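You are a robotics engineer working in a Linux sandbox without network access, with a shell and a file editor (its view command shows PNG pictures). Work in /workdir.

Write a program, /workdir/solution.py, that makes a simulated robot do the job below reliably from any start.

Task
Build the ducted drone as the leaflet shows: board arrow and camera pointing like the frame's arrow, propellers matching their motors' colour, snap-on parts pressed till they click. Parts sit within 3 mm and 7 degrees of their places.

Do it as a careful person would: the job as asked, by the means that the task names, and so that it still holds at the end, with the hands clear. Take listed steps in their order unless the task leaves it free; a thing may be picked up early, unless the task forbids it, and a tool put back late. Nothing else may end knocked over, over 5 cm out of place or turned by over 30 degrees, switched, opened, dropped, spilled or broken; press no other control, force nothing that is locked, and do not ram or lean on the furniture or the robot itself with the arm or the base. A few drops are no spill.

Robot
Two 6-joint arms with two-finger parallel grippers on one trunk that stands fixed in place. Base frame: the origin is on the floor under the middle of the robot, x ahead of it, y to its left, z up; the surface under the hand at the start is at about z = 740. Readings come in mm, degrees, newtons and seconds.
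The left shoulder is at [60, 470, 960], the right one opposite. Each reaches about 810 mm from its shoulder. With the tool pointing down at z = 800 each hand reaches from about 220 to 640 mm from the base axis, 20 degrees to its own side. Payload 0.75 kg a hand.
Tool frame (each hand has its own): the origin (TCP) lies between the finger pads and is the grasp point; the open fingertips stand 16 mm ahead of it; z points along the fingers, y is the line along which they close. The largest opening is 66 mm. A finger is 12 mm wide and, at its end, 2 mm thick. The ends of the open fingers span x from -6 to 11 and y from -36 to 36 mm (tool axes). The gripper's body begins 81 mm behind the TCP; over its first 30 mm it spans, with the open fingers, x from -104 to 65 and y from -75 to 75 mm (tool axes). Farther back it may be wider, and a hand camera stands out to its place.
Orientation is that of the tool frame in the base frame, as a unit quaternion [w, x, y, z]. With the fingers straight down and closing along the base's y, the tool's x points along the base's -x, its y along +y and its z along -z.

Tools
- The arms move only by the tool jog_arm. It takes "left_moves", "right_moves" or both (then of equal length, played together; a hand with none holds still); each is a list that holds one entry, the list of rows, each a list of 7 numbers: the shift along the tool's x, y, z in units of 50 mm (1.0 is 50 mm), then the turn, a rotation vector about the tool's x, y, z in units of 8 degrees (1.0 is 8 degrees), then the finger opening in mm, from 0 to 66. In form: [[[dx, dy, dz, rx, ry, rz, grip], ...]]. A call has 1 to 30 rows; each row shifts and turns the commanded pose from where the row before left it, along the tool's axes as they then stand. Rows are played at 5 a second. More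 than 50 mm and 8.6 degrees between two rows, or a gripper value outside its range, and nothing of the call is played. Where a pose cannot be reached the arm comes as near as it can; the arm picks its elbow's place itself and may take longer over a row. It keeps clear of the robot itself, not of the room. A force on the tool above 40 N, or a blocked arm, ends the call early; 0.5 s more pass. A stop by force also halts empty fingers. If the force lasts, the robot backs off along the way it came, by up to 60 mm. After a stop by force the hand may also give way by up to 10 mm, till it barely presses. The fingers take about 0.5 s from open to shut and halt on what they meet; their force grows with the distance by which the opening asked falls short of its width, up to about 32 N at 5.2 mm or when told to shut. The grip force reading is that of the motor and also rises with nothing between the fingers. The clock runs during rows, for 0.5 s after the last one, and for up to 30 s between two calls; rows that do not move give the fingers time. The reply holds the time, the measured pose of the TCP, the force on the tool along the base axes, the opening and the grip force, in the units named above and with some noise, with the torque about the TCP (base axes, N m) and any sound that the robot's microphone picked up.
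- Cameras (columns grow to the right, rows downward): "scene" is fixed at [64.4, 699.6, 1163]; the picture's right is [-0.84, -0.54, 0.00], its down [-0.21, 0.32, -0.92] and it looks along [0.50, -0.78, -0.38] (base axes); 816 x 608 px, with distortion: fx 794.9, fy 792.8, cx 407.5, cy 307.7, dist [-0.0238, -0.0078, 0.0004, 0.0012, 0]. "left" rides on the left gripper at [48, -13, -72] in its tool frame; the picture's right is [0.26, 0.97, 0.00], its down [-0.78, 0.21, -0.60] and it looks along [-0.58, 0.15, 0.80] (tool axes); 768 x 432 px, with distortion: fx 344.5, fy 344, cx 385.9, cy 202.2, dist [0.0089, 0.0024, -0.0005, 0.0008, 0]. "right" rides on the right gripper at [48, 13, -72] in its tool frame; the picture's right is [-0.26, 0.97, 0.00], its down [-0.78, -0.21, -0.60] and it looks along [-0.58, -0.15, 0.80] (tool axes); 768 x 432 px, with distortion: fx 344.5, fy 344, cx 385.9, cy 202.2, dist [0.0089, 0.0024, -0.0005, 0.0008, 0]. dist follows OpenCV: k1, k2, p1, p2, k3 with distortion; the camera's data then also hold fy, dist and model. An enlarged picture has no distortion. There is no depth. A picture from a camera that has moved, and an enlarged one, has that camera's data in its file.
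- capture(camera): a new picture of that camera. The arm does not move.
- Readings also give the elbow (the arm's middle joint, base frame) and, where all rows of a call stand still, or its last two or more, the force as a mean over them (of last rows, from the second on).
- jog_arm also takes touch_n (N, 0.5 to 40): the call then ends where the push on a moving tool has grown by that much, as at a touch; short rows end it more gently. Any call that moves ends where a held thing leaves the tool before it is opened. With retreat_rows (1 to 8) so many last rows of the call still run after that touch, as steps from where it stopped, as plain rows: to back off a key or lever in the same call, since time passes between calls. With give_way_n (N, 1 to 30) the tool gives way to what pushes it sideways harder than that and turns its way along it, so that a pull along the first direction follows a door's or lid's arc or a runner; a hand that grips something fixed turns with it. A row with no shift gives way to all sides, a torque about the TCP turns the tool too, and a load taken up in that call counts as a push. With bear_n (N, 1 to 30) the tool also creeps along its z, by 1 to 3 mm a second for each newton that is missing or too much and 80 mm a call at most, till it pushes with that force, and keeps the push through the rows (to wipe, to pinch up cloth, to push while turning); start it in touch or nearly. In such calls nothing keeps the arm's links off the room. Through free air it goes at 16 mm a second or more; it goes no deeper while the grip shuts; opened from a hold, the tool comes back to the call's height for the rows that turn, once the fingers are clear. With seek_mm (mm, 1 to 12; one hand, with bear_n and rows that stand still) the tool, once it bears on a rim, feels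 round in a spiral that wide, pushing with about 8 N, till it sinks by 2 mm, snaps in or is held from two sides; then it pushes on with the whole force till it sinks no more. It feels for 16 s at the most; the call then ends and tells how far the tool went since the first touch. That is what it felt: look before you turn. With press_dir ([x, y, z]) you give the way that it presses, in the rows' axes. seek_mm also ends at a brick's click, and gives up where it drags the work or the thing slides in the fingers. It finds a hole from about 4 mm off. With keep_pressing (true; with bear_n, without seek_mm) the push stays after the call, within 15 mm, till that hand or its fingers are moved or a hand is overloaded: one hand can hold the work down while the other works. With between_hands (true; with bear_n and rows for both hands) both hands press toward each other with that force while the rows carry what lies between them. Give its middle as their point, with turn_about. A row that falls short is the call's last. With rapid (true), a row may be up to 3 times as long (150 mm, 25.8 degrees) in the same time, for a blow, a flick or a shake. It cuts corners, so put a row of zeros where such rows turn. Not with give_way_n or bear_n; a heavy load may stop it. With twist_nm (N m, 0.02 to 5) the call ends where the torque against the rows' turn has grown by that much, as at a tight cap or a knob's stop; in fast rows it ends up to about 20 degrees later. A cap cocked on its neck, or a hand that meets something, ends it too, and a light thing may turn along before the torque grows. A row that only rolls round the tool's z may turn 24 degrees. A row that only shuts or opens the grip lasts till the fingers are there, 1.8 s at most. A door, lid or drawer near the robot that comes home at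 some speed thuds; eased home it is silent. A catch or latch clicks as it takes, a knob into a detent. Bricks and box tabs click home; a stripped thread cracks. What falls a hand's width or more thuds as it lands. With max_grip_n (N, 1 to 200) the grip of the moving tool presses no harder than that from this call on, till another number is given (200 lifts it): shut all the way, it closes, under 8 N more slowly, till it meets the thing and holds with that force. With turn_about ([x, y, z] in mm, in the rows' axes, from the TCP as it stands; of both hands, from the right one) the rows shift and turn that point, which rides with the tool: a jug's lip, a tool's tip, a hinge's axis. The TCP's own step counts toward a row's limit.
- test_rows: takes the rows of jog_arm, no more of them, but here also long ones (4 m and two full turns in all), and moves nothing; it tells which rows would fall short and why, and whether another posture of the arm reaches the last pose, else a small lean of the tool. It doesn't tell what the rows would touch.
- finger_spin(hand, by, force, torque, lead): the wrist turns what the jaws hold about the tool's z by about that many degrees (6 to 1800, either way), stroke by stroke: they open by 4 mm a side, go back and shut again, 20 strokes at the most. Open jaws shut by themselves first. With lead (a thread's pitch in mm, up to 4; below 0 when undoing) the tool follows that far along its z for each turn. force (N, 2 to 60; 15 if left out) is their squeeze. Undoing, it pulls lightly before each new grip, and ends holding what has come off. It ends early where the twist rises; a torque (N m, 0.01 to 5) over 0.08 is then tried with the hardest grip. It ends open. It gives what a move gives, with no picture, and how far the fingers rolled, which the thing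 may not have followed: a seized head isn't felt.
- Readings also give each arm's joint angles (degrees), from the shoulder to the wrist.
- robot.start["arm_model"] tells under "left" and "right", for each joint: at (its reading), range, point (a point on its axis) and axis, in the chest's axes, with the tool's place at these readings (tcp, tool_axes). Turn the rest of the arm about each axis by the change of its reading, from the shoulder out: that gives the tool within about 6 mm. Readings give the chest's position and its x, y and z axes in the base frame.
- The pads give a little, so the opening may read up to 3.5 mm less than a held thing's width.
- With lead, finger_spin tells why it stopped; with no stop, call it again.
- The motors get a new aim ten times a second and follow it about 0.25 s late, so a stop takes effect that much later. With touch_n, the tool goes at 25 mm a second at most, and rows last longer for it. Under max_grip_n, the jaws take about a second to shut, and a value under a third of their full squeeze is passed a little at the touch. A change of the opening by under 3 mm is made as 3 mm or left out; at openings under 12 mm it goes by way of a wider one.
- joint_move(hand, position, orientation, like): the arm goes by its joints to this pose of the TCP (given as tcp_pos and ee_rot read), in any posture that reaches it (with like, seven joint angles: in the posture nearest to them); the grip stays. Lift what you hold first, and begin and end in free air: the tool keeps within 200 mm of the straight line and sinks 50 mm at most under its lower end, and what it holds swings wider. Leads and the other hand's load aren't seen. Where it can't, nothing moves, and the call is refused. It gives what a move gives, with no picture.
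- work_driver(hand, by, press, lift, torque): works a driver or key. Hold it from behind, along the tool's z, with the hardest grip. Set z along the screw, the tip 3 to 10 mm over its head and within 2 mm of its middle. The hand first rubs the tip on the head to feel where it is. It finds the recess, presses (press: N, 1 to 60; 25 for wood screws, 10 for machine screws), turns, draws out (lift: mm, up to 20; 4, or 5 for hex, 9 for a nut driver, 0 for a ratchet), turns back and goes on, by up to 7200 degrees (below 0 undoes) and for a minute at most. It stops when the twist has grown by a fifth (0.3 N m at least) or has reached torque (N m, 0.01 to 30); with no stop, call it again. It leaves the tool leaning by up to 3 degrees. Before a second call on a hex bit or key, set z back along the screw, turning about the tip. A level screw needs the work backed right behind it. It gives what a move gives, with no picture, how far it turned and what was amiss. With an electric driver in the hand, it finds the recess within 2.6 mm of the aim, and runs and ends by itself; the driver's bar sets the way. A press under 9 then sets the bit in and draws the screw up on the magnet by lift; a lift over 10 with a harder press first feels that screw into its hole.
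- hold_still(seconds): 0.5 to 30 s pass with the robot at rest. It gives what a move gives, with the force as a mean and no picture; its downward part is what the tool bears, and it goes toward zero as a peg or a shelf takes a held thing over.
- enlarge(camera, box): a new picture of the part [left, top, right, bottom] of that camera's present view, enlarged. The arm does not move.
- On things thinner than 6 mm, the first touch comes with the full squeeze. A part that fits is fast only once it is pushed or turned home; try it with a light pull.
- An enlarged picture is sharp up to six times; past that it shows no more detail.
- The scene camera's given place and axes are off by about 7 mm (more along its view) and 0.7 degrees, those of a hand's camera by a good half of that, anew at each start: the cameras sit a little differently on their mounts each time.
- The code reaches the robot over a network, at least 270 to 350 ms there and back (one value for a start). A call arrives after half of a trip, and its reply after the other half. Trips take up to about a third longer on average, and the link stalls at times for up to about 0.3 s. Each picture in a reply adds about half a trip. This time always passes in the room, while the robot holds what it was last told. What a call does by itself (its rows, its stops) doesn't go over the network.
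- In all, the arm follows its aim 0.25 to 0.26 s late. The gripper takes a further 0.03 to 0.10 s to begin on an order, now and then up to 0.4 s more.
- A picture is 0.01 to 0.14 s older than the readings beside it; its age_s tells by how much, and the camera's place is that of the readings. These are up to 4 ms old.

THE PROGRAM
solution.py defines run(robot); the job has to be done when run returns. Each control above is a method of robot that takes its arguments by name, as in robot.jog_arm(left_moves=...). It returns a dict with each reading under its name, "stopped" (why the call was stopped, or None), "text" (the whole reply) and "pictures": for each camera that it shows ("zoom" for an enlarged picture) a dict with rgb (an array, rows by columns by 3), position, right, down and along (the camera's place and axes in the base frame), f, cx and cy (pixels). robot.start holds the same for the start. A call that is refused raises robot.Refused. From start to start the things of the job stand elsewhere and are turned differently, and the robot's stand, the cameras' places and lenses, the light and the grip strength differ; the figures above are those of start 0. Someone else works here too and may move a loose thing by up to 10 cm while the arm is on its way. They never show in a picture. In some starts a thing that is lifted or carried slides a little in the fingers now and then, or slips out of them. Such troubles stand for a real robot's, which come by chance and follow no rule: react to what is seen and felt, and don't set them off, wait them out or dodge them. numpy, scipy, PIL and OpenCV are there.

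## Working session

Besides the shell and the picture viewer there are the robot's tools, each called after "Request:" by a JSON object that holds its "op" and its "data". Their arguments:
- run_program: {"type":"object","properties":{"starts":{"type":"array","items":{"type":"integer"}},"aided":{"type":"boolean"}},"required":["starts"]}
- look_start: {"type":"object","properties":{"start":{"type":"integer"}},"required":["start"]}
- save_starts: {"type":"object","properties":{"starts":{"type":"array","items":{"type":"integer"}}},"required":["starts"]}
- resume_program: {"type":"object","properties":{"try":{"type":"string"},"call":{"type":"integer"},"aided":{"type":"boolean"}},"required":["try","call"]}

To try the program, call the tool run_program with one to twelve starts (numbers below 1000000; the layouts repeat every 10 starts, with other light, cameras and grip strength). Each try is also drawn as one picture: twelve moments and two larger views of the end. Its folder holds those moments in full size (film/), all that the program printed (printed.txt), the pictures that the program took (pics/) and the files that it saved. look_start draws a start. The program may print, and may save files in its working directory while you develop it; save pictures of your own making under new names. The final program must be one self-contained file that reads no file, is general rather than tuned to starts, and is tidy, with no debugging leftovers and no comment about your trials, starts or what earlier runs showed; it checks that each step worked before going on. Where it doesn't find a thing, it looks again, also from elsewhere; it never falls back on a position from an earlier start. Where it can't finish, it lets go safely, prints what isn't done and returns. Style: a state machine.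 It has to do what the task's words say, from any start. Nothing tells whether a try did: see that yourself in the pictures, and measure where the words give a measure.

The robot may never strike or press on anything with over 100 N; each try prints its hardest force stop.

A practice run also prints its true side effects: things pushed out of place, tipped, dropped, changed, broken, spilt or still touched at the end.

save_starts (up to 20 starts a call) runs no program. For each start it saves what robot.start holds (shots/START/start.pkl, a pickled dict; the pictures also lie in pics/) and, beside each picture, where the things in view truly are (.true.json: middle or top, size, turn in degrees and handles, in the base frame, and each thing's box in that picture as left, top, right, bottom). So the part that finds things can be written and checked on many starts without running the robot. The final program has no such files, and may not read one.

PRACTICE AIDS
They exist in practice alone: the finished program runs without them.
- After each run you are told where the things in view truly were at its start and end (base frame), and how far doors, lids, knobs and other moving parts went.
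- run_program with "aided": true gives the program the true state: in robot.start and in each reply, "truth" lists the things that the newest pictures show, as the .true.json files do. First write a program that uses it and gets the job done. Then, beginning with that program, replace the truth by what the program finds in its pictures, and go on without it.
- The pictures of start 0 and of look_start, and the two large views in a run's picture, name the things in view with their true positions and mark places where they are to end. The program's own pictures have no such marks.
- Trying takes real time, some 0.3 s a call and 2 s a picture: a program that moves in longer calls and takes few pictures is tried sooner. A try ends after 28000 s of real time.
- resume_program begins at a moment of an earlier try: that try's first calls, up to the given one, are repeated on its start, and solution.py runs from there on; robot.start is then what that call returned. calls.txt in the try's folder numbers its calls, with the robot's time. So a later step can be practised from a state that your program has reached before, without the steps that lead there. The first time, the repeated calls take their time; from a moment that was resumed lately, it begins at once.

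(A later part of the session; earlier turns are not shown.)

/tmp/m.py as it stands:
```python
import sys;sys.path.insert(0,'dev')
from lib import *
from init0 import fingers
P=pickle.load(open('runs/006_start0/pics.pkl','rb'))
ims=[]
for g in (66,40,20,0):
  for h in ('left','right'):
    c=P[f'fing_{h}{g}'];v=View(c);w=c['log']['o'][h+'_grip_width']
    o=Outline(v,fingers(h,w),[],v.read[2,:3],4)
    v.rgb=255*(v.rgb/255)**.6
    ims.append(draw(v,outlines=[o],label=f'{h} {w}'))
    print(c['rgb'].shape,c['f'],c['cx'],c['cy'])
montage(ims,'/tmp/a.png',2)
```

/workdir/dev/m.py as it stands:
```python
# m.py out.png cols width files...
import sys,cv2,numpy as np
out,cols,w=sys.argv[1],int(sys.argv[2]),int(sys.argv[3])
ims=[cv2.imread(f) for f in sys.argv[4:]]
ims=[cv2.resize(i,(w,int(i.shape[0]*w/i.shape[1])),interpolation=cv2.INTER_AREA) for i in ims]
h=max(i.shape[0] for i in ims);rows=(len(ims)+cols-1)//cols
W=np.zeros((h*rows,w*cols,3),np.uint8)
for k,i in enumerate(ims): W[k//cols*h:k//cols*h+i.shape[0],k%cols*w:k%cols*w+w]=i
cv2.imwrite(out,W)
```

```bash
cd /workdir && grep -E "votes|seated|APPROACH|ALIGN|rouble|CHOOSE|ORIENT" runs/016_start0/log.txt | cut -c1-200; tail -40 runs/016_start0/log.txt | cut -c1-260
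```

```text
CHOOSE c44 t=36.6 cpu=10 
APPROACH c44 t=36.6 cpu=10 right duct at [ 376.53 -189.5 ] roll 21 lean 0 cost 0.0 q [ 41.  34. 102.   0.  44.  21.] -> [ 340. -360.]
CHOOSE c85 t=108.9 cpu=11 
ORIENT c85 t=108.9 cpu=11 
   votes frame [   0.   3901.08  466.19 3873.76]
CHOOSE c88 t=113.6 cpu=11 
APPROACH c88 t=113.6 cpu=11 right frame at [522.3  -85.03] roll 38 lean 8 cost 0.3 q [41. 63. 43. -6. 67. 42.] -> [ 410. -175.]
CHOOSE c130 t=173.7 cpu=11 
ORIENT c130 t=173.7 cpu=12 
   votes flight board [ 0.   38.36 81.38 50.63]
CHOOSE c134 t=177.3 cpu=12 
APPROACH c134 t=177.3 cpu=12 right flight board at [ 424.24 -335.52] roll -14 lean 0 cost 0.0 q [ 20.  30. 110.  -0.  40. -14.] -> seat
ALIGN c161 t=217.9 cpu=12 
   seated flight board False [-0.39  0.39 -0.18 -0.08  0.21  0.04]
CHOOSE c192 t=254.7 cpu=13 
ORIENT c192 t=254.7 cpu=13 
   votes canopy [83.91  0.  ]
CHOOSE c196 t=259.4 cpu=13 
APPROACH c196 t=259.4 cpu=13 right canopy at [ 681.96 -397.72] roll 6 lean 15 cost 1.0 q [ 7. 61. 47. -2. 57.  7.] -> [ 560. -490.]
CHOOSE c239 t=321.3 cpu=13 
APPROACH c239 t=321.3 cpu=13 right canopy at [ 559.4  -490.07] roll 5 lean 0 cost 0.0 q [-2. 45. 79. -0. 57.  5.] -> seat
ALIGN c266 t=362.5 cpu=14 
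   seated canopy True [-0.05  0.05 -0.12  0.16  0.27  0.04]
CHOOSE c297 t=400.9 cpu=14 
APPROACH c297 t=400.9 cpu=14 right duct at [ 340.61 -360.47] roll 22 lean 0 cost 0.0 q [ 21.  20. 131.   0.  29.  21.] -> seat
ALIGN c324 t=442.0 cpu=15 
   seated duct False [ -0.51   0.03   0.78   0.19  -0.01 179.73]
CHOOSE c366 t=494.5 cpu=16 
APPROACH c366 t=494.5 cpu=16 right duct at [ 406.9  -254.36] roll -8 lean 0 cost 0.0 q [ 32.  32. 106.   0.  43.  -8.] -> seat
   seated duct True [  -0.05   -0.06   -0.01   -0.15   -0.15 -179.78]
CHOOSE c399 t=540.0 cpu=16 
APPROACH c399 t=540.0 cpu=16 right duct at [ 615.84 -274.09] roll 16 lean 0 cost 0.0 q [19. 67. 35.  0. 78. 16.] -> seat
ALIGN c426 t=583.0 cpu=16 
   seated duct True [  0.18  -0.11   0.17   0.01   0.17 179.86]
CHOOSE c462 t=627.2 cpu=17 
APPROACH c462 t=627.2 cpu=17 left duct at [379.23  75.72] roll -44 lean 0 cost 0.0 q [-51.  47.  77.   0.  57. -44.] -> [320.   0.]
CHOOSE c502 t=631.3 cpu=18 
APPROACH c502 t=631.3 cpu=18 right duct at [319.19   0.64] roll -12 lean 0 cost 0.0 q [ 61.  53.  65.   0.  63. -12.] -> seat
ALIGN c532 t=736.4 cpu=18 
   seated duct True [  -0.09   -0.04    0.11    0.04    0.07 -179.73]
CHOOSE c567 t=779.3 cpu=18 
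APPROACH c567 t=779.3 cpu=19 left duct at [536.75  67.92] roll -54 lean 0 cost 2.0 q [-38.  66.  36.   0.  78. -54.] -> [320.   0.]
CHOOSE c572 t=783.4 cpu=19 
APPROACH c572 t=783.4 cpu=19 left duct at [545.8   63.71] roll -37 lean 8 cost 2.4 q [-34.  67.  35.  -7.  74. -33.] -> [320.   0.]
CHOOSE c610 t=783.4 cpu=19 
APPROACH c610 t=783.4 cpu=19 right duct at [322.35  -2.91] roll -38 lean 0 cost 0.0 q [ 61.  52.  66.  -0.  62. -37.] -> seat
ALIGN c639 t=893.6 cpu=20 
   seated duct True [-0.12 -0.09  0.1  -0.24  0.27 90.38]
CHOOSE c678 t=942.9 cpu=21 
APPROACH c678 t=942.9 cpu=21 left green propeller at [521.76 205.61] roll -83 lean 0 cost 0.0 q [-29.  51.  68.   0.  61. -83.] -> [320.   0.]
CHOOSE c722 t=947.5 cpu=21 
APPROACH c722 t=947.5 cpu=21 right green propeller at [319.56  -0.32] roll 39 lean 0 cost 0.0 q [61. 52. 65. -0. 62. 39.] -> seat
ALIGN c752 t=1060.7 cpu=22 
   seated green propeller True [ -0.14   0.04   0.07   0.48   0.18 179.8 ]
CHOOSE c783 t=1099.0 cpu=22 
APPROACH c783 t=1099.0 cpu=22 left orange propeller at [428.48 258.38] roll 59 lean 0 cost 0.0 q [-30.  34. 102.   0.  44.  59.] -> [320.   0.]
CHOOSE c825 t=1104.2 cpu=22 
APPROACH c825 t=1104.2 cpu=23 right orange propeller at [319.72   0.07] roll 1 lean 0 cost 0.0 q [61. 52. 65. -0. 63.  1.] -> seat
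ALIGN c858 t=1219.5 cpu=23 
   seated orange propeller True [-0.04 -0.07  0.33 -0.08 -0.13  0.03]
CHOOSE c890 t=1259.7 cpu=24 
APPROACH c890 t=1259.7 cpu=24 left orange propeller at [635.35 216.58] roll -3 lean 15 cost 5.0 q [-24.  62.  46.   1.  57.  -4.] -> [320.   0.]
CHOOSE c936 t=1265.9 cpu=25 
APPROACH c936 t=1265.9 cpu=25 right orange propeller at [320.17   0.75] roll 47 lean 0 cost 0.0 q [61. 52. 65.  0. 62. 47.] -> seat
ALIGN c967 t=1381.4 cpu=25 
   seated orange propeller True [ -0.17  -0.19   0.67   0.17   1.1  179.75]
CHOOSE c998 t=1419.8 cpu=26 
APPROACH c998 t=1419.8 cpu=26 left green propeller at [578.78 244.86] roll 69 lean 0 cost 0.0 q [-24.  59.  53.   0.  69.  69.] -> [320.   0.]
CHOOSE c1045 t=1425.3 cpu=26 
APPROACH c1045 t=1425.3 cpu=26 right green propeller at [320.78  -0.07] roll 11 lean 0 cost 0.0 q [61. 53. 65. -0. 63. 11.] -> seat
ALIGN c1077 t=1545.9 cpu=27 
   seated green propeller True [-0.23 -0.07  1.53 -0.35  0.2  -0.58]
CHOOSE c1111 t=1588.3 cpu=28 
APPROACH c1111 t=1588.3 cpu=28 right battery at [ 520.19 -408.04] roll -81 lean 0 cost 0.0 q [  8.  39.  91.   0.  50. -81.] -> seat
Trouble: the battery is not in the hand
Trouble: not found: battery
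Trouble: not found: battery
  [182 c1163 r battery table FAIL 0.19/0.15/0.20] n=226 span=10 step [ 1.71 -1.72 -0.68] [-0.01  0.02 -1.64] sd [0.2  0.31 0.91] m=0
  [183 c1164 r battery table FAIL 0.13/0.11/0.13] n=378 span=10 step [-2.58 -0.07 -0.55] [-0.01  0.01 -0.86] sd [0.51 0.32 0.94] m=0
  [184 c1165 r battery table FAIL 0.08/0.12/0.09] n=233 span=10 step [ 1.22  1.64 -0.71] [0.01 0.02 0.16] sd [0.67 0.57 0.91] m=0
  [185 c1168 r battery table FAIL 0.27/0.36/0.20] n=225 span=10 step [-2.8  -2.18 -0.52] [-0.    0.    3.61] sd [0.18 0.26 0.81] m=0
  [186 c1169 r battery table FAIL 0.15/0.14/0.11] n=530 span=10 step [-5.38  6.45  0.26] [ 0.01 -0.01  0.94] sd [0.17 0.27 0.76] m=1
  [187 c1170 r battery table FAIL 0.10/0.21/0.16] n=161 span=10 step [-2.46 -0.73  0.42] [ 0.02 -0.    0.61] sd [0.58 0.08 0.91] m=0
  [188 c1171 r battery table FAIL 0.06/0.05/0.07] n=359 span=10 step [-11.37   1.1   -0.68] [-0.01 -0.01  1.26] sd [0.59 0.4  1.34] m=2
  [189 c1172 r battery table FAIL 0.07/0.08/0.06] n=455 span=10 step [-10.1  -10.08  -0.29] [-0.02  0.02  1.79] sd [0.32 0.43 0.83] m=3
  [190 c1173 r battery table FAIL 0.08/0.09/0.06] n=428 span=10 step [ -2.91 -11.48  -0.26] [ 0.02 -0.03 -0.81] sd [0.71 0.22 1.01] m=2
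  [191 c1179 l battery table FAIL 0.09/0.06/0.06] n=393 span=10 step [5.76 8.05 0.18] [ 0.01 -0.05 -0.03] sd [1.86 1.34 1.51] m=2
  [192 c1182 l battery table FAIL 0.15/0.15/0.15] n=571 span=10 step [-7.74 -2.91 -1.14] [ 0.03  0.07 -0.45] sd [1.09 0.87 0.86] m=2
  [193 c1185 l battery table FAIL 0.16/0.13/0.16] n=531 span=10 step [ 2.22  3.79 -0.58] [-0.01 -0.02 -4.14] sd [1.57 0.45 0.91] m=0
Trouble: not found: battery
RECOVER c1190 t=1701.3 cpu=38 
SURVEY c1192 t=1705.6 cpu=38 
  [194 c1195 r battery table FAIL 0.11/0.20/0.15] n=228 span=10 step [-0.87  6.9  -0.23] [ 0.01 -0.01  0.9 ] sd [0.31 0.23 1.15] m=1
  [195 c1196 r battery table FAIL 0.18/0.22/0.15] n=480 span=10 step [-0.79  1.11  0.31] [-0.04  0.    4.06] sd [0.29 0.31 0.6 ] m=0
  [196 c1197 r battery table FAIL 0.19/0.12/0.15] n=364 span=10 step [ 0.28  6.55 -3.75] [-0.02  0.09 -4.84] sd [0.55 0.15 0.75] m=5
  [197 c1198 r battery table FAIL 0.25/0.15/0.09] n=177 span=10 step [ 2.67 -3.7  -0.37] [-0.01 -0.01  4.28] sd [0.86 0.32 0.9 ] m=0
  [198 c1199 r battery table FAIL 0.12/0.09/0.13] n=302 span=10 step [ 8.26 -3.58 -0.04] [-0.01  0.    5.14] sd [0.56 0.58 0.84] m=1
  [199 c1200 r battery table FAIL 0.09/0.08/0.08] n=372 span=10 step [-3.    6.   -0.67] [-0.01  0.01  0.45] sd [0.83 0.32 0.89] m=1
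  [200 c1203 r battery table FAIL 0.14/0.14/0.09] n=335 span=10 step [-6.32 -4.56 -0.27] [ 0.   -0.    0.54] sd [0.34 0.55 0.92] m=1
  [201 c1204 r battery table FAIL 0.14/0.22] n=31 span=10 step [7.49 3.91 0.03] [ 0.   -0.   -4.91] sd [0.44 1.23 1.6 ] m=1
  [202 c1205 r battery table FAIL 0.14/0.11/0.13] n=194 span=10 step [12.78  6.88 -0.02] [ 0.01 -0.01  2.65] sd [0.68 1.43 1.53] m=3
  [203 c1208 r battery table FAIL 0.13/0.12/0.10] n=463 span=10 step [0.78 2.1  0.13] [-0.02  0.    0.72] sd [0.25 0.15 0.85] m=0
  [204 c1209 r battery table FAIL 0.12/0.25/0.08] n=158 span=10 step [ 6.39 -0.69 -0.51] [ 0.01 -0.01  3.66] sd [0.25 0.34 1.1 ] m=1
  [205 c1210 r battery table FAIL 0.13/0.13/0.12] n=378 span=10 step [-0.93  1.55 -0.45] [ 0.01 -0.02  1.83] sd [0.49 0.33 0.95] m=0
  [206 c1211 r battery table FAIL 0.07/0.08/0.08] n=197 span=10 step [-7.87 -8.94 -0.34] [-0.    0.    0.97] sd [0.6  0.48 0.74] m=2
  [207 c1214 r battery table FAIL 0.30/0.39/0.21] n=208 span=10 step [-3.74 -0.    2.07] [-0.01 -0.    4.45] sd [0.18 0.24 0.77] m=2
  [208 c1215 r battery table FAIL 0.14/0.19/0.08] n=543 span=10 step [-8.15  3.69 -0.46] [-0.   -0.04 -3.32] sd [0.13 0.22 0.62] m=1
  [209 c1216 r battery table FAIL 0.18/0.20/0.18] n=173 span=10 step [-0.27 -0.29 -0.41] [ 0.01 -0.   -1.42] sd [0.59 0.08 0.93] m=0
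  [210 c1217 r battery table FAIL 0.05/0.06/0.06] n=367 span=10 step [-11.75   2.11  -0.52] [-0.   -0.    1.99] sd [0.61 0.4  1.38] m=2
  [211 c1218 r battery table FAIL 0.09/0.07/0.05] n=419 span=10 step [-10.46  -5.62  -1.26] [-0.02  0.01 -0.24] sd [0.49 0.47 0.98] m=3
  [212 c1219 r battery table FAIL 0.06/0.09/0.08] n=410 span=10 step [-5.71 -9.74 -0.29] [-0.01  0.03 -1.54] sd [0.75 0.22 1.07] m=2
  [213 c1225 l battery table FAIL 0.07/0.18/0.07] n=432 span=10 step [ 1.61  2.63 -0.14] [0.   0.02 0.03] sd [1.1  0.8  0.89] m=0
  [214 c1228 l battery table FAIL 0.14/0.15/0.14] n=567 span=10 step [-8.2  -4.24 -0.51] [ 0.02  0.03 -0.49] sd [1.12 0.87 0.88] m=1
  [215 c1231 l battery table FAIL 0.19/0.15/0.12] n=372 span=10 step [-11.7    3.26   0.06] [-0.03 -0.   -1.6 ] sd [1.25 0.39 0.78] m=2
Trouble: not found: battery
left [-0.98 -0.06  0.19  3.29 -0.07  0.81]
right [ 0.71 -0.11  0.19  0.24  0.14  2.14]
```

```bash
cd /workdir && for s in 1 3 4; do echo == $s; grep -E "^\[|votes|seated|APPROACH|ALIGN|rouble|CHOOSE|ORIENT" runs/016_start$s/log.txt | cut -c1-420; done
```

```text
== 1
[('duct', 451.0, -256.0, 100), ('flight', 468.0, -438.0, -65), ('batter', 505.0, -360.0, 197), ('canopy', 587.0, -393.0, 71), ('duct', 600.0, -263.0, 92), ('frame', 569.0, -65.0, -86), ('duct', 564.0, 99.0, 113), ('duct', 440.0, 82.0, 167), ('green ', 575.0, 262.0, 246), ('green ', 420.0, 211.0, 94), ('orange', 453.0, 267.0, 95), ('orange', 659.0, 188.0, 254), ('antenn', 719.0, 254.0, 88)]
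CHOOSE c56 t=46.0 cpu=11 
APPROACH c56 t=46.0 cpu=11 right duct at [ 451.16 -255.53] roll 19 lean 0 cost 0.0 q [29. 38. 95.  0. 47. 19.] -> [ 410. -360.]
CHOOSE c99 t=128.7 cpu=12 
Trouble: no grip was found
CHOOSE c101 t=133.1 cpu=12 
Trouble: no grip was found
CHOOSE c103 t=136.9 cpu=12 
Trouble: no grip was found
== 3
[('flight', 455.0, -358.0, -88), ('duct', 413.0, -173.0, 119), ('batter', 530.0, -431.0, 166), ('duct', 607.0, -262.0, 150), ('canopy', 622.0, -371.0, 74), ('frame', 587.0, -67.0, 248), ('duct', 653.0, 84.0, 89), ('green ', 555.0, 134.0, 100), ('duct', 391.0, 67.0, 89), ('orange', 449.0, 167.0, 255), ('green ', 527.0, 144.0, 105), ('orange', 639.0, 224.0, 79), ('antenn', 707.0, 215.0, 94)]
CHOOSE c43 t=39.9 cpu=9 
APPROACH c43 t=39.9 cpu=9 right duct at [ 413.11 -173.24] roll 11 lean 0 cost 0.0 q [40. 40. 91.  0. 49. 11.] -> [ 370. -350.]
CHOOSE c87 t=117.4 cpu=10 
Trouble: no grip was found
CHOOSE c89 t=121.8 cpu=10 
Trouble: no grip was found
CHOOSE c91 t=125.5 cpu=10 
Trouble: no grip was found
== 4
[('duct', 471.0, -291.0, 99), ('flight', 460.0, -424.0, -59), ('batter', 522.0, -424.0, 183), ('duct', 665.0, -284.0, 167), ('canopy', 635.0, -415.0, -88), ('frame', 549.0, -97.0, -77), ('duct', 678.0, 51.0, 91), ('duct', 498.0, 98.0, 94), ('antenn', 578.0, 137.0, 92), ('green ', 451.0, 225.0, 106), ('green ', 549.0, 250.0, 109), ('orange', 642.0, 205.0, 103), ('orange', 352.0, 138.0, 249)]
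CHOOSE c44 t=38.6 cpu=9 
ORIENT c44 t=38.6 cpu=9 
   votes frame [   0.   3300.5   474.28 3269.53]
CHOOSE c49 t=56.9 cpu=10 
APPROACH c49 t=56.9 cpu=10 right frame at [536.15 -91.13] roll 25 lean 8 cost 0.3 q [40. 65. 41. -4. 68. 27.] -> [ 370. -185.]
CHOOSE c89 t=118.4 cpu=10 
ORIENT c89 t=118.4 cpu=10 
   votes flight board [ 0.   50.2  81.63 54.23]
CHOOSE c93 t=122.9 cpu=11 
APPROACH c93 t=122.9 cpu=11 right flight board at [ 465.81 -425.82] roll -26 lean 0 cost 0.0 q [  7.  32. 106.  -0.  42. -25.] -> seat
ALIGN c120 t=166.2 cpu=11 
   seated flight board False [-0.47  0.37 -0.51  0.06  0.17 -0.19]
CHOOSE c152 t=205.8 cpu=11 
ORIENT c152 t=205.8 cpu=11 
   votes canopy [0.   9.61]
   votes canopy [0.   9.98]
   votes canopy [ 0.   14.64]
Trouble: the front of the canopy was not recognised
CHOOSE c164 t=224.9 cpu=12 
ORIENT c164 t=224.9 cpu=12 
   votes canopy [0.   9.19]
   votes canopy [0.   6.07]
   votes canopy [ 0.   14.85]
Trouble: the front of the canopy was not recognised
CHOOSE c175 t=241.2 cpu=13 
ORIENT c175 t=241.2 cpu=13 
   votes canopy [0.   8.94]
   votes canopy [0.   7.14]
   votes canopy [ 0.   13.16]
Trouble: the front of the canopy was not recognised
```

```bash
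cd /workdir && awk '/APPROACH c1111/,/SURVEY/' runs/016_start0/log.txt | cut -c1-260; grep -n "^SURVEY" runs/016_start0/log.txt | tail -3; ls runs/016_start0 | head -30
```

```text
APPROACH c1111 t=1588.3 cpu=28 right battery at [ 520.19 -408.04] roll -81 lean 0 cost 0.0 q [  8.  39.  91.   0.  50. -81.] -> seat
  [165 c1115 r battery table FAIL 0.18] n=539 span=0.0 step [ 0.71  0.67 -2.65] [-0.19 -0.01 -2.27] sd [0.09 0.11 0.23] m=8
  [166 c1116 r battery table ok 0.63/0.64/0.18] n=504 span=16 step [-7.74  1.03 -2.4 ] [-0.21  0.    7.74] sd [0.12 0.16 0.29] m=6
GRASP c1116 t=1601.2 cpu=29 
   glide to 26.0 c1117: 30.6(-0.4,0.3) 29.8(-0.0,-0.1) 28.7(-0.4,0.6) 27.9(-0.2,0.5) 27.6(-1.3,0.9) 25.2(0.4,0.5) ang [ 0.1  -0.02 -0.25]
  [167 c1123 r battery table ok 0.57] n=573 span=0.0 step [ 0.39  1.02 -1.61] [-0.19  0.16  0.02] sd [0.11 0.1  0.17] m=11
   glide to 12.0 c1123: 25.3(0.9,1.0) 23.8(0.4,1.0) 22.3(-0.2,0.9) 20.1(-0.5,0.6) 17.9(-0.7,0.5) 15.5(0.1,-0.0) 13.3(0.0,-0.2) 12.0(-0.7,-0.2) ang [-0.08  0.31 -0.24]
   glide to 0.0 c1130: 12.0(-0.7,-0.2) 9.5(0.7,-0.4) 8.2(0.3,-0.6) 6.5(0.2,-0.8) 4.9(0.3,-0.6) 1.9(0.4,-0.2) -0.2(0.0,-0.1) ang [-0.08  0.15 -0.24]
CARRY c1137 t=1628.8 cpu=29 
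  [168 c1141 r battery hand FAIL 0.38] n=842 span=0.0 step [ 0.22  0.36 -0.76] [ 1.83  1.7  -0.13] sd [0.12 0.09 0.17] m=2 held [0. 0. 0. 0. 0. 0.]
  [169 c1142 r battery hand FAIL 0.38/0.39/0.24] n=772 span=8 step [-2.83 -2.25  3.23] [-7.8   7.17 -0.46] sd [0.19 0.16 0.23] m=3 held [0. 0. 0. 0. 0. 0.]
Trouble: the battery is not in the hand
RECOVER c1142 t=1638.6 cpu=29 
  [170 c1143 r battery hand FAIL 0.38] n=819 span=0.0 step [ 0.2   0.42 -0.81] [ 2.02  1.77 -0.06] sd [0.12 0.09 0.17] m=1 held [0. 0. 0. 0. 0. 0.]
  [171 c1144 r battery hand FAIL 0.38/0.41/0.36] n=830 span=8 step [-2.83 -2.21  3.24] [-7.87  7.43 -0.47] sd [0.23 0.18 0.26] m=2 held [0. 0. 0. 0. 0. 0.]
SURVEY c1146 t=1644.9 cpu=29 
427:SURVEY c1045 t=1425.3 cpu=26 
470:SURVEY c1146 t=1644.9 cpu=29 
495:SURVEY c1192 t=1705.6 cpu=38 
calls.txt
film
film.png
log.pkl
log.txt
pics
printed.txt
solution.py
state_1045.pkl
state_1077.pkl
state_1104.pkl
state_1109.pkl
state_1111.pkl
state_1142.pkl
state_1190.pkl
state_130.pkl
state_134.pkl
state_161.pkl
state_185.pkl
state_190.pkl
state_192.pkl
state_196.pkl
state_239.pkl
state_266.pkl
state_289.pkl
state_295.pkl
state_297.pkl
state_324.pkl
state_352.pkl
state_364.pkl
```

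```bash
cd /workdir && python3 dev/m.py /tmp/a.png 2 768 runs/016_start0/v16{5,6,7,8,9}.jpg runs/016_start0/v171.jpg
```

```text
(no output)
```

View /tmp/a.png

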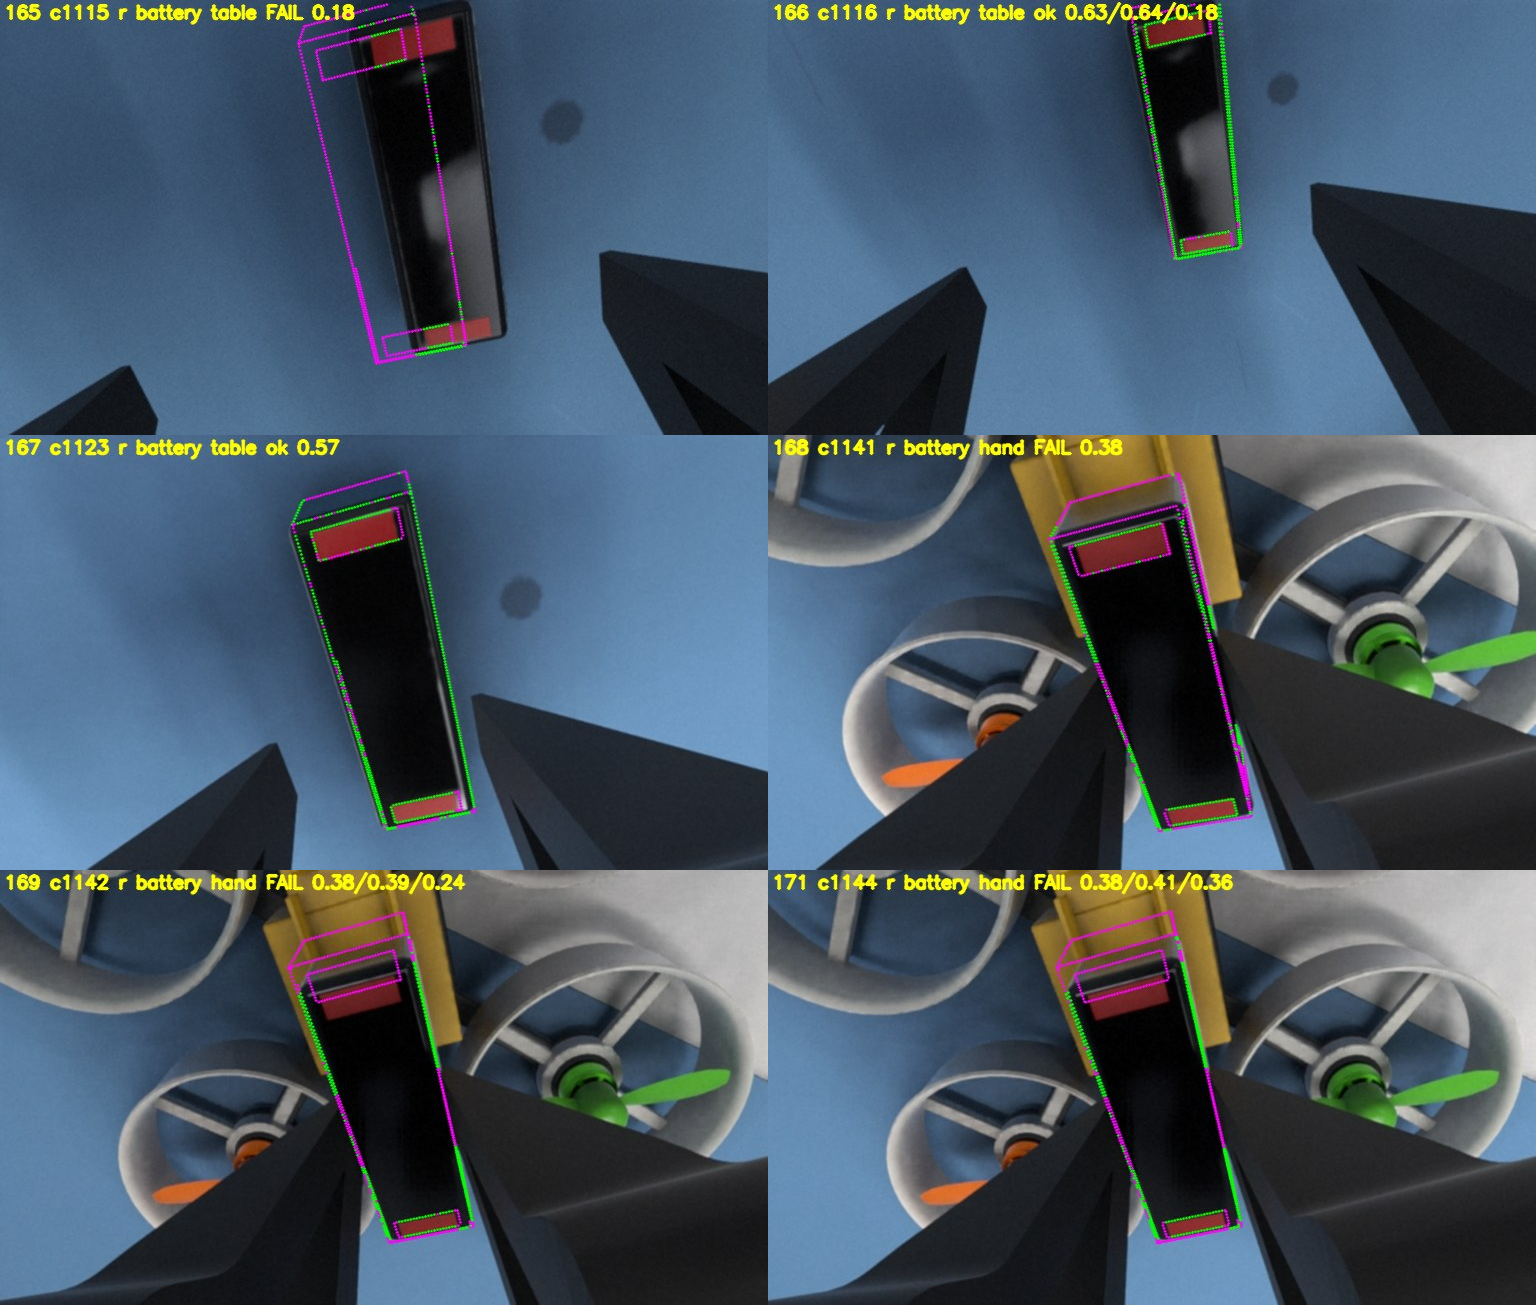

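```bash
cd /workdir && grep -n '!c' runs/016_start0/log.txt | cut -c1-260; awk '/ALIGN c1077/,/CHOOSE/' runs/016_start0/log.txt | cut -c1-300; awk '/ALIGN c324/,/CHOOSE c399/' runs/016_start0/log.txt | cut -c1-300
```

```text
130:  !c291 None ['heard: snap']
160:  !c359 stopped in row 3 (right hand): the force on the tool passed its limit at 40 N (the readings are from after the stop); the commanded pose is now the measured one ['stopped in row 3 (right hand): the force on the tool passed its limit at 40 N (the re
179:  !c393 None ['heard: snap']
203:  !c456 None ['heard: snap']
243:  !c561 None ['heard: snap']
288:  !c672 None ['heard: snap']
327:  !c777 None ['heard: snap']
368:  !c884 None ['heard: snap']
408:  !c992 None ['heard: snap']
447:  !c1105 None ['heard: snap']
449:  !c1107 None ['heard: pop']
ALIGN c1077 t=1545.9 cpu=27 
  [160 c1078 r frame table ok 0.61] n=2929 span=0.0 step [-0.12  0.34  0.56] [-0.03  0.08  0.02] sd [0.07 0.1  0.13] m=1
   glide to 21.0 c1079: 33.7(0.2,0.1) 33.4(-0.5,0.0) 31.4(0.5,0.1) 31.3(0.1,0.1) 31.0(-1.4,0.0) 30.4(-1.3,0.0) ang [-0.47  0.11  0.24]
  [161 c1085 r green propeller hand ok 0.71] n=226 span=0.0 step [-0.12  0.22  0.52] [-0.02 -0.02 -0.01] sd [0.05 0.06 0.16] m=0 held [ 0.01  0.02 -2.68  0.2   0.41 -0.08]
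  [162 c1086 r frame table ok 0.63] n=2734 span=0.0 step [-0.07  0.61  0.37] [-0.01  0.03 -0.01] sd [0.06 0.1  0.12] m=1
   glide to 10.0 c1086: 30.6(-1.2,0.3) 28.1(-0.4,-0.2) 25.3(0.7,-0.6) 23.4(1.0,-0.5) 23.3(-0.1,0.1) 21.7(-0.6,0.3) 18.3(-0.2,0.4) 17.0(0.3,0.5) 16.6(-0.1,0.9) 14.4(-0.2,0.6) 12.4(-0.5,0.3) 9.7(0.9,0.3) ang [-0.45  0.39  0.51]
   glide to -3.0 c1097: 9.7(0.9,0.3) 8.3(0.6,-0.0) 5.9(0.4,-0.0) 4.1(0.2,-0.3) 1.8(0.3,-0.2) 1.4(-0.3,-0.3) 1.1(-0.4,-0.4) 0.8(-0.7,-0.3) ang [-0.66  0.49  0.41]
PRESS c1104 t=1579.4 cpu=28 
  !c1105 None ['heard: snap']
   bear c1105 moved [ 0.14 -0.14 -0.3 ] F [ 3.95  0.3  17.15] 11.2 clicks 1
  !c1107 None ['heard: pop']
CHECK c1109 t=1588.3 cpu=28 
  [163 c1110 r frame table ok 0.65] n=4731 span=0.0 step [-0.03  0.27  0.21] [-0.01  0.05 -0.06] sd [0.06 0.1  0.11] m=0
  [164 c1111 r green propeller on ok 0.72] n=292 span=0.0 step [-0.38 -0.57  1.11] [-0.42  0.76 -0.16] sd [0.06 0.08 0.26] m=1
   seated green propeller True [-0.23 -0.07  1.53 -0.35  0.2  -0.58]
CHOOSE c1111 t=1588.3 cpu=28 
ALIGN c324 t=442.0 cpu=15 
  [66 c325 r frame table ok 0.63] n=1434 span=0.0 step [-0.2  -0.32  0.02] [-0.02 -0.05  0.03] sd [0.07 0.1  0.15] m=0
   glide to 30.0 c326: 42.9(1.9,0.9) 41.4(1.6,0.6) 38.8(1.2,0.6) 35.9(1.1,0.3) 32.4(0.8,-0.1) 30.6(-0.3,-0.3) ang [ 0.33 -0.3   0.13]
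  [67 c332 r duct hand ok 0.56] n=1224 span=0.0 step [-0.07 -0.04  0.2 ] [ 0.03 -0.01 -0.01] sd [0.05 0.04 0.08] m=0 held [-0.85  0.01 -1.35 -0.07 -0.33  0.  ]
  [68 c333 r frame table ok 0.59] n=982 span=0.0 step [-0.04  0.13 -0.11] [ 0.03 -0.03  0.03] sd [0.07 0.11 0.16] m=0
   glide to 19.0 c333: 30.8(0.1,-0.1) 29.5(-1.1,-0.3) 28.1(-1.1,-0.3) 25.3(-0.5,-0.2) 24.1(-0.2,-0.3) 22.1(0.4,-0.3) 20.3(0.1,0.0) 18.2(-0.3,-0.1) ang [ 0.12 -0.12  0.17]
   glide to -3.0 c340: 18.2(-0.3,-0.1) 16.3(0.5,-0.5) 14.1(0.2,0.1) 10.7(1.2,0.3) 9.1(0.6,0.4) 7.4(0.8,0.4) 5.7(1.0,0.6) 4.8(0.3,0.4) 2.2(0.1,0.4) 0.8(-0.0,0.2) 0.6(-0.5,0.2) 0.5(-0.7,0.3) 0.4(-0.9,0.4) ang [0.01 0.21 0.07]
PRESS c352 t=476.0 cpu=15 
   bear c353 moved [-0.07 -0.31 -0.9 ] F [-5.92  0.45 19.9 ] 25.9 clicks 0
   bear c354 moved [ 0.14  0.03 -0.1 ] F [-8.58  1.05 23.3 ] 25.9 clicks 0
   bear c355 moved [ 0.17 -0.1  -0.1 ] F [-3.25  0.58 28.36] 25.9 clicks 0
   bear c356 moved [0.14 0.03 0.  ] F [-3.74  0.35 30.65] 25.9 clicks 0
   bear c357 moved [ 0.09 -0.05 -0.2 ] F [ 0.96 -0.5  36.27] 25.9 clicks 0
   bear c358 moved [0.17 0.48 0.2 ] F [-1.02  0.31 38.86] 25.9 clicks 0
  !c359 stopped in row 3 (right hand): the force on the tool passed its limit at 40 N (the readings are from after the stop); the commanded pose is now the measured one ['stopped in row 3 (right hand): the force on the tool passed its limit at 40 N (the readings are from after the stop); the command
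   bear c359 moved [-0.43  0.26  0.7 ] F [-2.3  -0.13  1.9 ] 25.9 clicks 0
  [69 c361 r duct hand ok 0.61] n=1029 span=0.0 step [-0.05 -0.04  0.04] [0.14 0.15 0.01] sd [0.05 0.04 0.08] m=0 held [-0.8   0.   -1.37 -0.25 -0.31 -0.  ]
CHECK c364 t=494.5 cpu=15 
  [70 c365 r frame table ok 0.65] n=1746 span=0.0 step [ 0.68  0.59 -0.14] [-0.01 -0.04  0.58] sd [0.07 0.11 0.14] m=1
  [71 c366 r duct on ok 0.75] n=1588 span=0.0 step [-1.13 -0.65  0.98] [-0.32  0.2  -0.61] sd [0.06 0.04 0.11] m=1
   seated duct False [ -0.51   0.03   0.78   0.19  -0.01 179.73]
CHOOSE c366 t=494.5 cpu=16 
APPROACH c366 t=494.5 cpu=16 right duct at [ 406.9  -254.36] roll -8 lean 0 cost 0.0 q [ 32.  32. 106.   0.  43.  -8.] -> seat
  [72 c370 r duct on ok 0.77] n=1565 span=0.0 step [ 0.07 -0.15  0.11] [-0.02  0.01  0.03] sd [0.04 0.04 0.09] m=0
GRASP c370 t=501.3 cpu=16 
   glide to 26.0 c371: 32.6(1.3,-4.2) 31.3(1.4,-1.8) 28.8(0.9,-1.4) 26.7(0.2,-0.1) ang [ 0.18 -0.04 -0.01]
  [73 c375 r duct on ok 0.72] n=1359 span=0.0 step [-0.25  0.3   0.21] [ 0.1   0.09 -0.  ] sd [0.05 0.04 0.09] m=4
   glide to 12.0 c375: 26.8(0.6,-5.3) 24.7(0.9,-4.4) 22.5(0.9,-3.9) 20.2(0.6,-3.5) 18.9(-0.8,-3.4) 17.3(-0.5,-3.2) 15.4(-0.3,-2.8) 12.2(-0.5,-2.4) ang [ 0.37  0.04 -0.05]
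   glide to 0.0 c382: 12.2(-0.5,-2.4) 10.9(-0.5,-2.3) 9.0(0.9,-2.3) 7.0(0.7,-2.2) 5.8(0.6,-1.8) 3.8(0.9,-1.3) 0.7(0.1,-0.9) ang [ 0.45 -0.17 -0.04]
PRESS c389 t=526.1 cpu=16 
   bear c390 moved [ 0.36  0.02 -0.2 ] F [-7.31  0.28  8.29] 25.9 clicks 0
   bear c391 moved [ 0.09 -0.05 -0.2 ] F [-0.93 -0.11 14.24] 25.9 clicks 0
   bear c392 moved [0. 0. 0.] F [ 0.19 -0.29 15.87] 25.9 clicks 0
  !c393 None ['heard: snap']
   bear c393 moved [-0.15  0.33 -1.1 ] F [ 2.76 -0.54 18.33] 25.9 clicks 1
CHECK c397 t=540.0 cpu=16 
  [74 c398 r frame table ok 0.65] n=1647 span=0.0 step [ 0.29  0.33 -0.04] [ 0.01 -0.05 -0.08] sd [0.08 0.12 0.14] m=0
  [75 c399 r duct on ok 0.70] n=1511 span=0.0 step [ 0.04 -0.4   0.24] [ 0.46 -0.15  0.42] sd [0.06 0.05 0.12] m=0
   seated duct True [  -0.05   -0.06   -0.01   -0.15   -0.15 -179.78]
CHOOSE c399 t=540.0 cpu=16 
```

```bash
cd /workdir && awk '/ORIENT c152/,/Trouble/' runs/016_start4/log.txt | cut -c1-220; ls runs/016_start4/pics | tail -20; cat dev/tune2.py; cat dev/items.py dev/lib.py
```

```text
ORIENT c152 t=205.8 cpu=11 
  [45 c154 r canopy table FAIL 0.05] n=1438 span=0.0 step [ 0.33 -0.32  0.37] [-0.02  0.03  1.89] sd [0.27 0.13 0.58] m=1
  [46 c155 r canopy table ok 0.60/0.29/0.17] n=943 span=16 step [1.79 8.85 1.76] [-0.11 -0.12  1.83] sd [0.2  0.12 0.28] m=3
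   votes canopy [0.   9.61]
  [47 c158 r canopy table ok 0.52] n=1403 span=0.0 step [-0.74  0.53  1.12] [-0.09 -0.24  0.01] sd [0.12 0.09 0.19] m=3
   votes canopy [0.   9.98]
  [48 c161 r canopy table ok 0.59] n=1129 span=0.0 step [0.02 0.13 0.99] [-0.03 -0.03 -0.  ] sd [0.14 0.09 0.2 ] m=2
   votes canopy [ 0.   14.64]
Trouble: the front of the canopy was not recognised
199_zoom.json
199_zoom.png
200_zoom.json
200_zoom.png
202_zoom.json
202_zoom.png
203_zoom.json
203_zoom.png
208_zoom.json
208_zoom.png
209_zoom.json
209_zoom.png
211_zoom.json
211_zoom.png
212_zoom.json
212_zoom.png
215_zoom.json
215_zoom.png
216_zoom.json
216_zoom.png
# joint bundle adjustment of all model literals and seat heights on pipeline pictures
import sys,re;sys.path.insert(0,'dev')
from items import *
import lib
FN={'frame':'frame_shape','flight board':'board_shape','canopy':'canopy_shape','battery':'battery_shape','duct':'duct_shape','orange propeller':'propeller_shape','green propeller':'propeller_shape','antenna':'antenna_shape'}
NAME={id(k.shape):k.name for k in KINDS}
SEATS=leaflet()
def tune(its,reaches=(12,8,6,4,3),sig=1.0,write=True,fixed=()):
    src=open('src/c_models.py').read();toks=[];span={}
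    for fn in dict.fromkeys(FN.values()):
        m=re.search(r'def %s\(.*?return s.done\(\)\n'%fn,src,re.S);i0=len(toks)
        if fn not in fixed: toks+=[(m.start()+t.start(),m.start()+t.end()) for t in re.finditer(r'(?<![\d.])\d+\.\d\d(?!\d)',m.group(0)) if t.group(0)!='0.05']
        span[fn]=(m.start(),m.end(),i0,len(toks))
    zs=[f for f in span if f!='frame_shape'];nt=len(toks)
    x0=np.array([float(src[a:b]) for a,b in toks]+[next(s.place[2,3] for s in SEATS if FN[s.kind.name]==f) for f in zs]);x=x0.copy();n=len(x)
    def text(x,fmt,lo=0,hi=len(src)):
        o='';p=lo
        for (a,b),v in sorted(zip(toks,x)):
            if lo<=a<hi: o+=src[p:a]+fmt%v;p=b
        return o+src[p:hi]
    def build(x,name):
        g=dict(vars(lib));exec(text(x,'(%.6f)',*span[FN[name]][:2]),g);return g[FN[name]](*([name.split()[0]] if 'prop' in name else []))
    for it in its: it['view']=view_of(it);it['view'].rgb=it['view'].rgb.astype(np.float32)
    for reach in reaches:
        S={k:build(x,k) for k in FN};D={k:np.array([(build(x+.01*np.eye(n)[i],k).points-S[k].points)/.01 for i in range(*span[FN[k]][2:])]) for k in FN}
        for it in its:
            v,T=it['view'],it['pose'];mem=[]
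            for j,(name,M) in enumerate(it['group']):
                if j: M=M.copy();M[2,3]=x[nt+zs.index(FN[name])]
                mem.append((name,M))
            o=Outline(v,[(S[k],T@M) for k,M in mem],it['others'],it['up'],3.0);it['o']=o
            it['pl'],it['me']=o.search(v,reach);it['loc']=carry(inverse(T),o.points);dl=np.zeros((n,len(o.points),3),np.float32)
            for j,(name,M) in enumerate(mem):
                k=np.flatnonzero(o.body==j);e=S[name].edges[o.edge[k]];d=D[name];lo,hi=span[FN[name]][2:]
                if hi>lo: dl[lo:hi,k]=(d[:,e[:,0]]*(1-o.share[k,None])+d[:,e[:,1]]*o.share[k,None])@M[:3,:3].T
                if j: dl[nt+zs.index(FN[name]),k]=UP
            it['dl']=dl
        xs=x.copy()
        for width in np.geomspace(reach/1.5,max(reach/5,.8),5):
            S0=np.r_[[sig]*nt,[.02]*(n-nt)];H=np.diag(1/S0**2);b=(x0-x)/S0**2
            for it in its:
                v,T,o=it['view'],it['pose'],it['o']
                pts=carry(T,it['loc']+np.tensordot(x-xs,it['dl'],1))
                mv=((v.project(pts)-o.pixels)*o.across).sum(1);w,off=matches(it['pl'],it['me'],mv,width)
                J=o.jacobian(v,pts);A=np.einsum('pj,kpj->pk',J@T[:3,:3],it['dl']);B=np.c_[J,np.cross(pts-T[:3,3],J)];w=w/(2*width)**2*.3
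                P=np.linalg.inv(it['cov']+spread(3,1));C=np.linalg.inv(B.T@(B*w[:,None])+P);E=A.T@(B*w[:,None]);g=B.T@(w*off)+P@gap(it['prior'],T)
                H+=A.T@(A*w[:,None])-E@C@E.T;b+=A.T@(w*off)-E@C@g;it['back']=C,E,g
                it['hits']=(it['me']*(np.abs(it['pl']-mv[:,None])<1.5)).max(1)
            d=np.linalg.solve(H,b);x+=d
            for it in its: C,E,g=it['back'];it['pose']=nudged(it['pose'],C@(g-E.T@d))
    sd=np.sqrt(np.diag(np.linalg.inv(H)))
    for fn,(a,b,lo,hi) in span.items(): print(fn,' '.join(f'{x0[i]:.2f}>{x[i]:.2f}'+(f'({sd[i]:.1f})' if sd[i]>.2 else '') for i in range(lo,hi) if abs(x[i]-x0[i])>.08))
    print('seats',' '.join(f'{f[:-6]} {x0[nt+i]:.2f}>{x[nt+i]:.2f}({sd[nt+i]:.2f})' for i,f in enumerate(zs)))
    for k in FN:
        q=[(it['hits'].mean(),(it['pose'][:3,3]-it['prior'][:3,3])@it['up']) for it in its if it['group'][0][0]==k]
        if q: print(k,len(q),'q,dz',np.mean(q,0),'minq',np.min(q,0)[0].round(2))
    if write: open('src/c_models.py','w').write(text(x,'%.2f').replace('--',''))
def collect(runs,every=3):
    out=[]
    for run in runs:
        last=None;cnt={}
        for it in items([run],lambda it:True):
            names=[NAME[id(s)] for s,_ in it['members']];it['group']=list(zip(names,[T for _,T in it['members']]));it['prior']=it['guess']
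            if it['kind']=='frame' and it['ok']: last=it
            if not it['ok'] or it['pose'][2,3]>260: continue
            if it['where']=='on':
                # the part just seated, together with the frame as just seen from the same place
                if last is None or it['n']-last['n']>2: continue
                M=inverse(last['pose'])@it['pose'];seat=min((s for s in SEATS if s.kind.name==it['kind']),key=lambda s:norm(s.place[:2,3]-M[:2,3]))
                if norm(seat.place[:2,3]-M[:2,3])>2.2 or M[2,3]>seat.place[2,3]+4.5: continue
                it['group']=last['group']+[(it['kind'],seat.place@level(0,0,0,yaw_of(M)))];it['pose']=it['prior']=last['pose'];it['cov']=last['cov'];it['others']=last['others'][:4];out.append(it)
            else:
                cnt[it['kind']]=cnt.get(it['kind'],0)+1
                if cnt[it['kind']]%every==0 or it['kind'] in('flight board','canopy','battery','antenna'): out.append(it)
    return out
if __name__=='__main__':
    its=collect(sys.argv[1:]);print(len(its));tune(its)
    sel=[it for it in its if it['where']=='on'][2::3][:6];ims=[]
    for it in sel:
        class F: outline=it['o'];hits=it['hits']
        ims.append(draw(it['view'],[F]))
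    montage(ims,'/tmp/a.png',2)
import sys;sys.path.insert(0,'dev')
from lib import *
SH={k.name:k.shape for k in KINDS}
for s in(-1,1): SH['finger',s]=FINGERS[s];SH['knuckle',s]=KNUCKLES[s]
def picture(run,call):
    calls=[int(l.split()[0]) for l in open(f'/workdir/runs/{run}/calls.txt') if 'enlarge' in l]
    fs=sorted(glob.glob(f'/workdir/runs/{run}/pics/*_zoom.png'),key=lambda f:int(os.path.basename(f).split('_')[0]))
    p=fs[calls.index(call)-len(calls)][:-4]
    d=json.load(open(p+'.json'));d['rgb']=np.array(Image.open(p+'.png').convert('RGB'));return d
def items(runs,cond=lambda it:it['ok']):
    for run in runs:
        for it in pickle.load(open(f'/workdir/runs/{run}/log.pkl','rb'))['items']:
            if cond(it):
                it['run']=run;it['members']=[(SH[a],T) for a,T in it['members']];it['others']=[(SH[a],T) for a,T in it['others']];yield it
def view_of(it): return View(picture(it['run'],it['call']),it['gains'])
import glob,pickle,sys,os,json
def load(upto='z'):
    return ''.join(open(f).read() for f in sorted(glob.glob('/workdir/src/*.py')) if os.path.basename(f)[0]<=upto)
exec(compile(load(os.environ.get('UPTO','z')),'src','exec'))
np.set_printoptions(precision=2,suppress=True,linewidth=200)
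from PIL import Image
def draw(view,fits=(),outlines=(),label='',scale=1):
    im=np.clip(view.rgb,0,255).astype(np.uint8)
    if scale!=1: im=cv2.resize(im,None,fx=scale,fy=scale,interpolation=cv2.INTER_CUBIC)
    def dots(px,hits):
        for p,h in zip(px,hits):
            q=(p+.5)*scale-.5
            cv2.circle(im,(int(round(q[0]*8)),int(round(q[1]*8))),6,(0,255,0) if h>.35 else (255,0,255),-1,cv2.LINE_AA,3)
    for f in fits:
        if hasattr(f,'outline'): dots(f.outline.pixels,f.hits)
    for o in outlines: dots(o.pixels,np.ones(len(o.pixels)))
    cv2.putText(im,label,(4,16),0,.55,(255,255,0),1,cv2.LINE_AA)
    return im
def montage(ims,path,cols=2,w=None):
    if w: ims=[cv2.resize(i,(w,int(i.shape[0]*w/i.shape[1])),interpolation=cv2.INTER_AREA) for i in ims]
    h=max(i.shape[0] for i in ims);w=max(i.shape[1] for i in ims);rows=(len(ims)+cols-1)//cols
    W=np.zeros((h*rows,w*cols,3),np.uint8)
    for i,im in enumerate(ims): W[i//cols*h:i//cols*h+im.shape[0],i%cols*w:i%cols*w+im.shape[1]]=im
    Image.fromarray(W).save(path)
def crop(im,px,m=25,scale=1):
    lo=np.maximum(px.min(0)*scale-m,0).astype(int);hi=(px.max(0)*scale+m).astype(int)
    return im[lo[1]:hi[1],lo[0]:hi[0]]
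```

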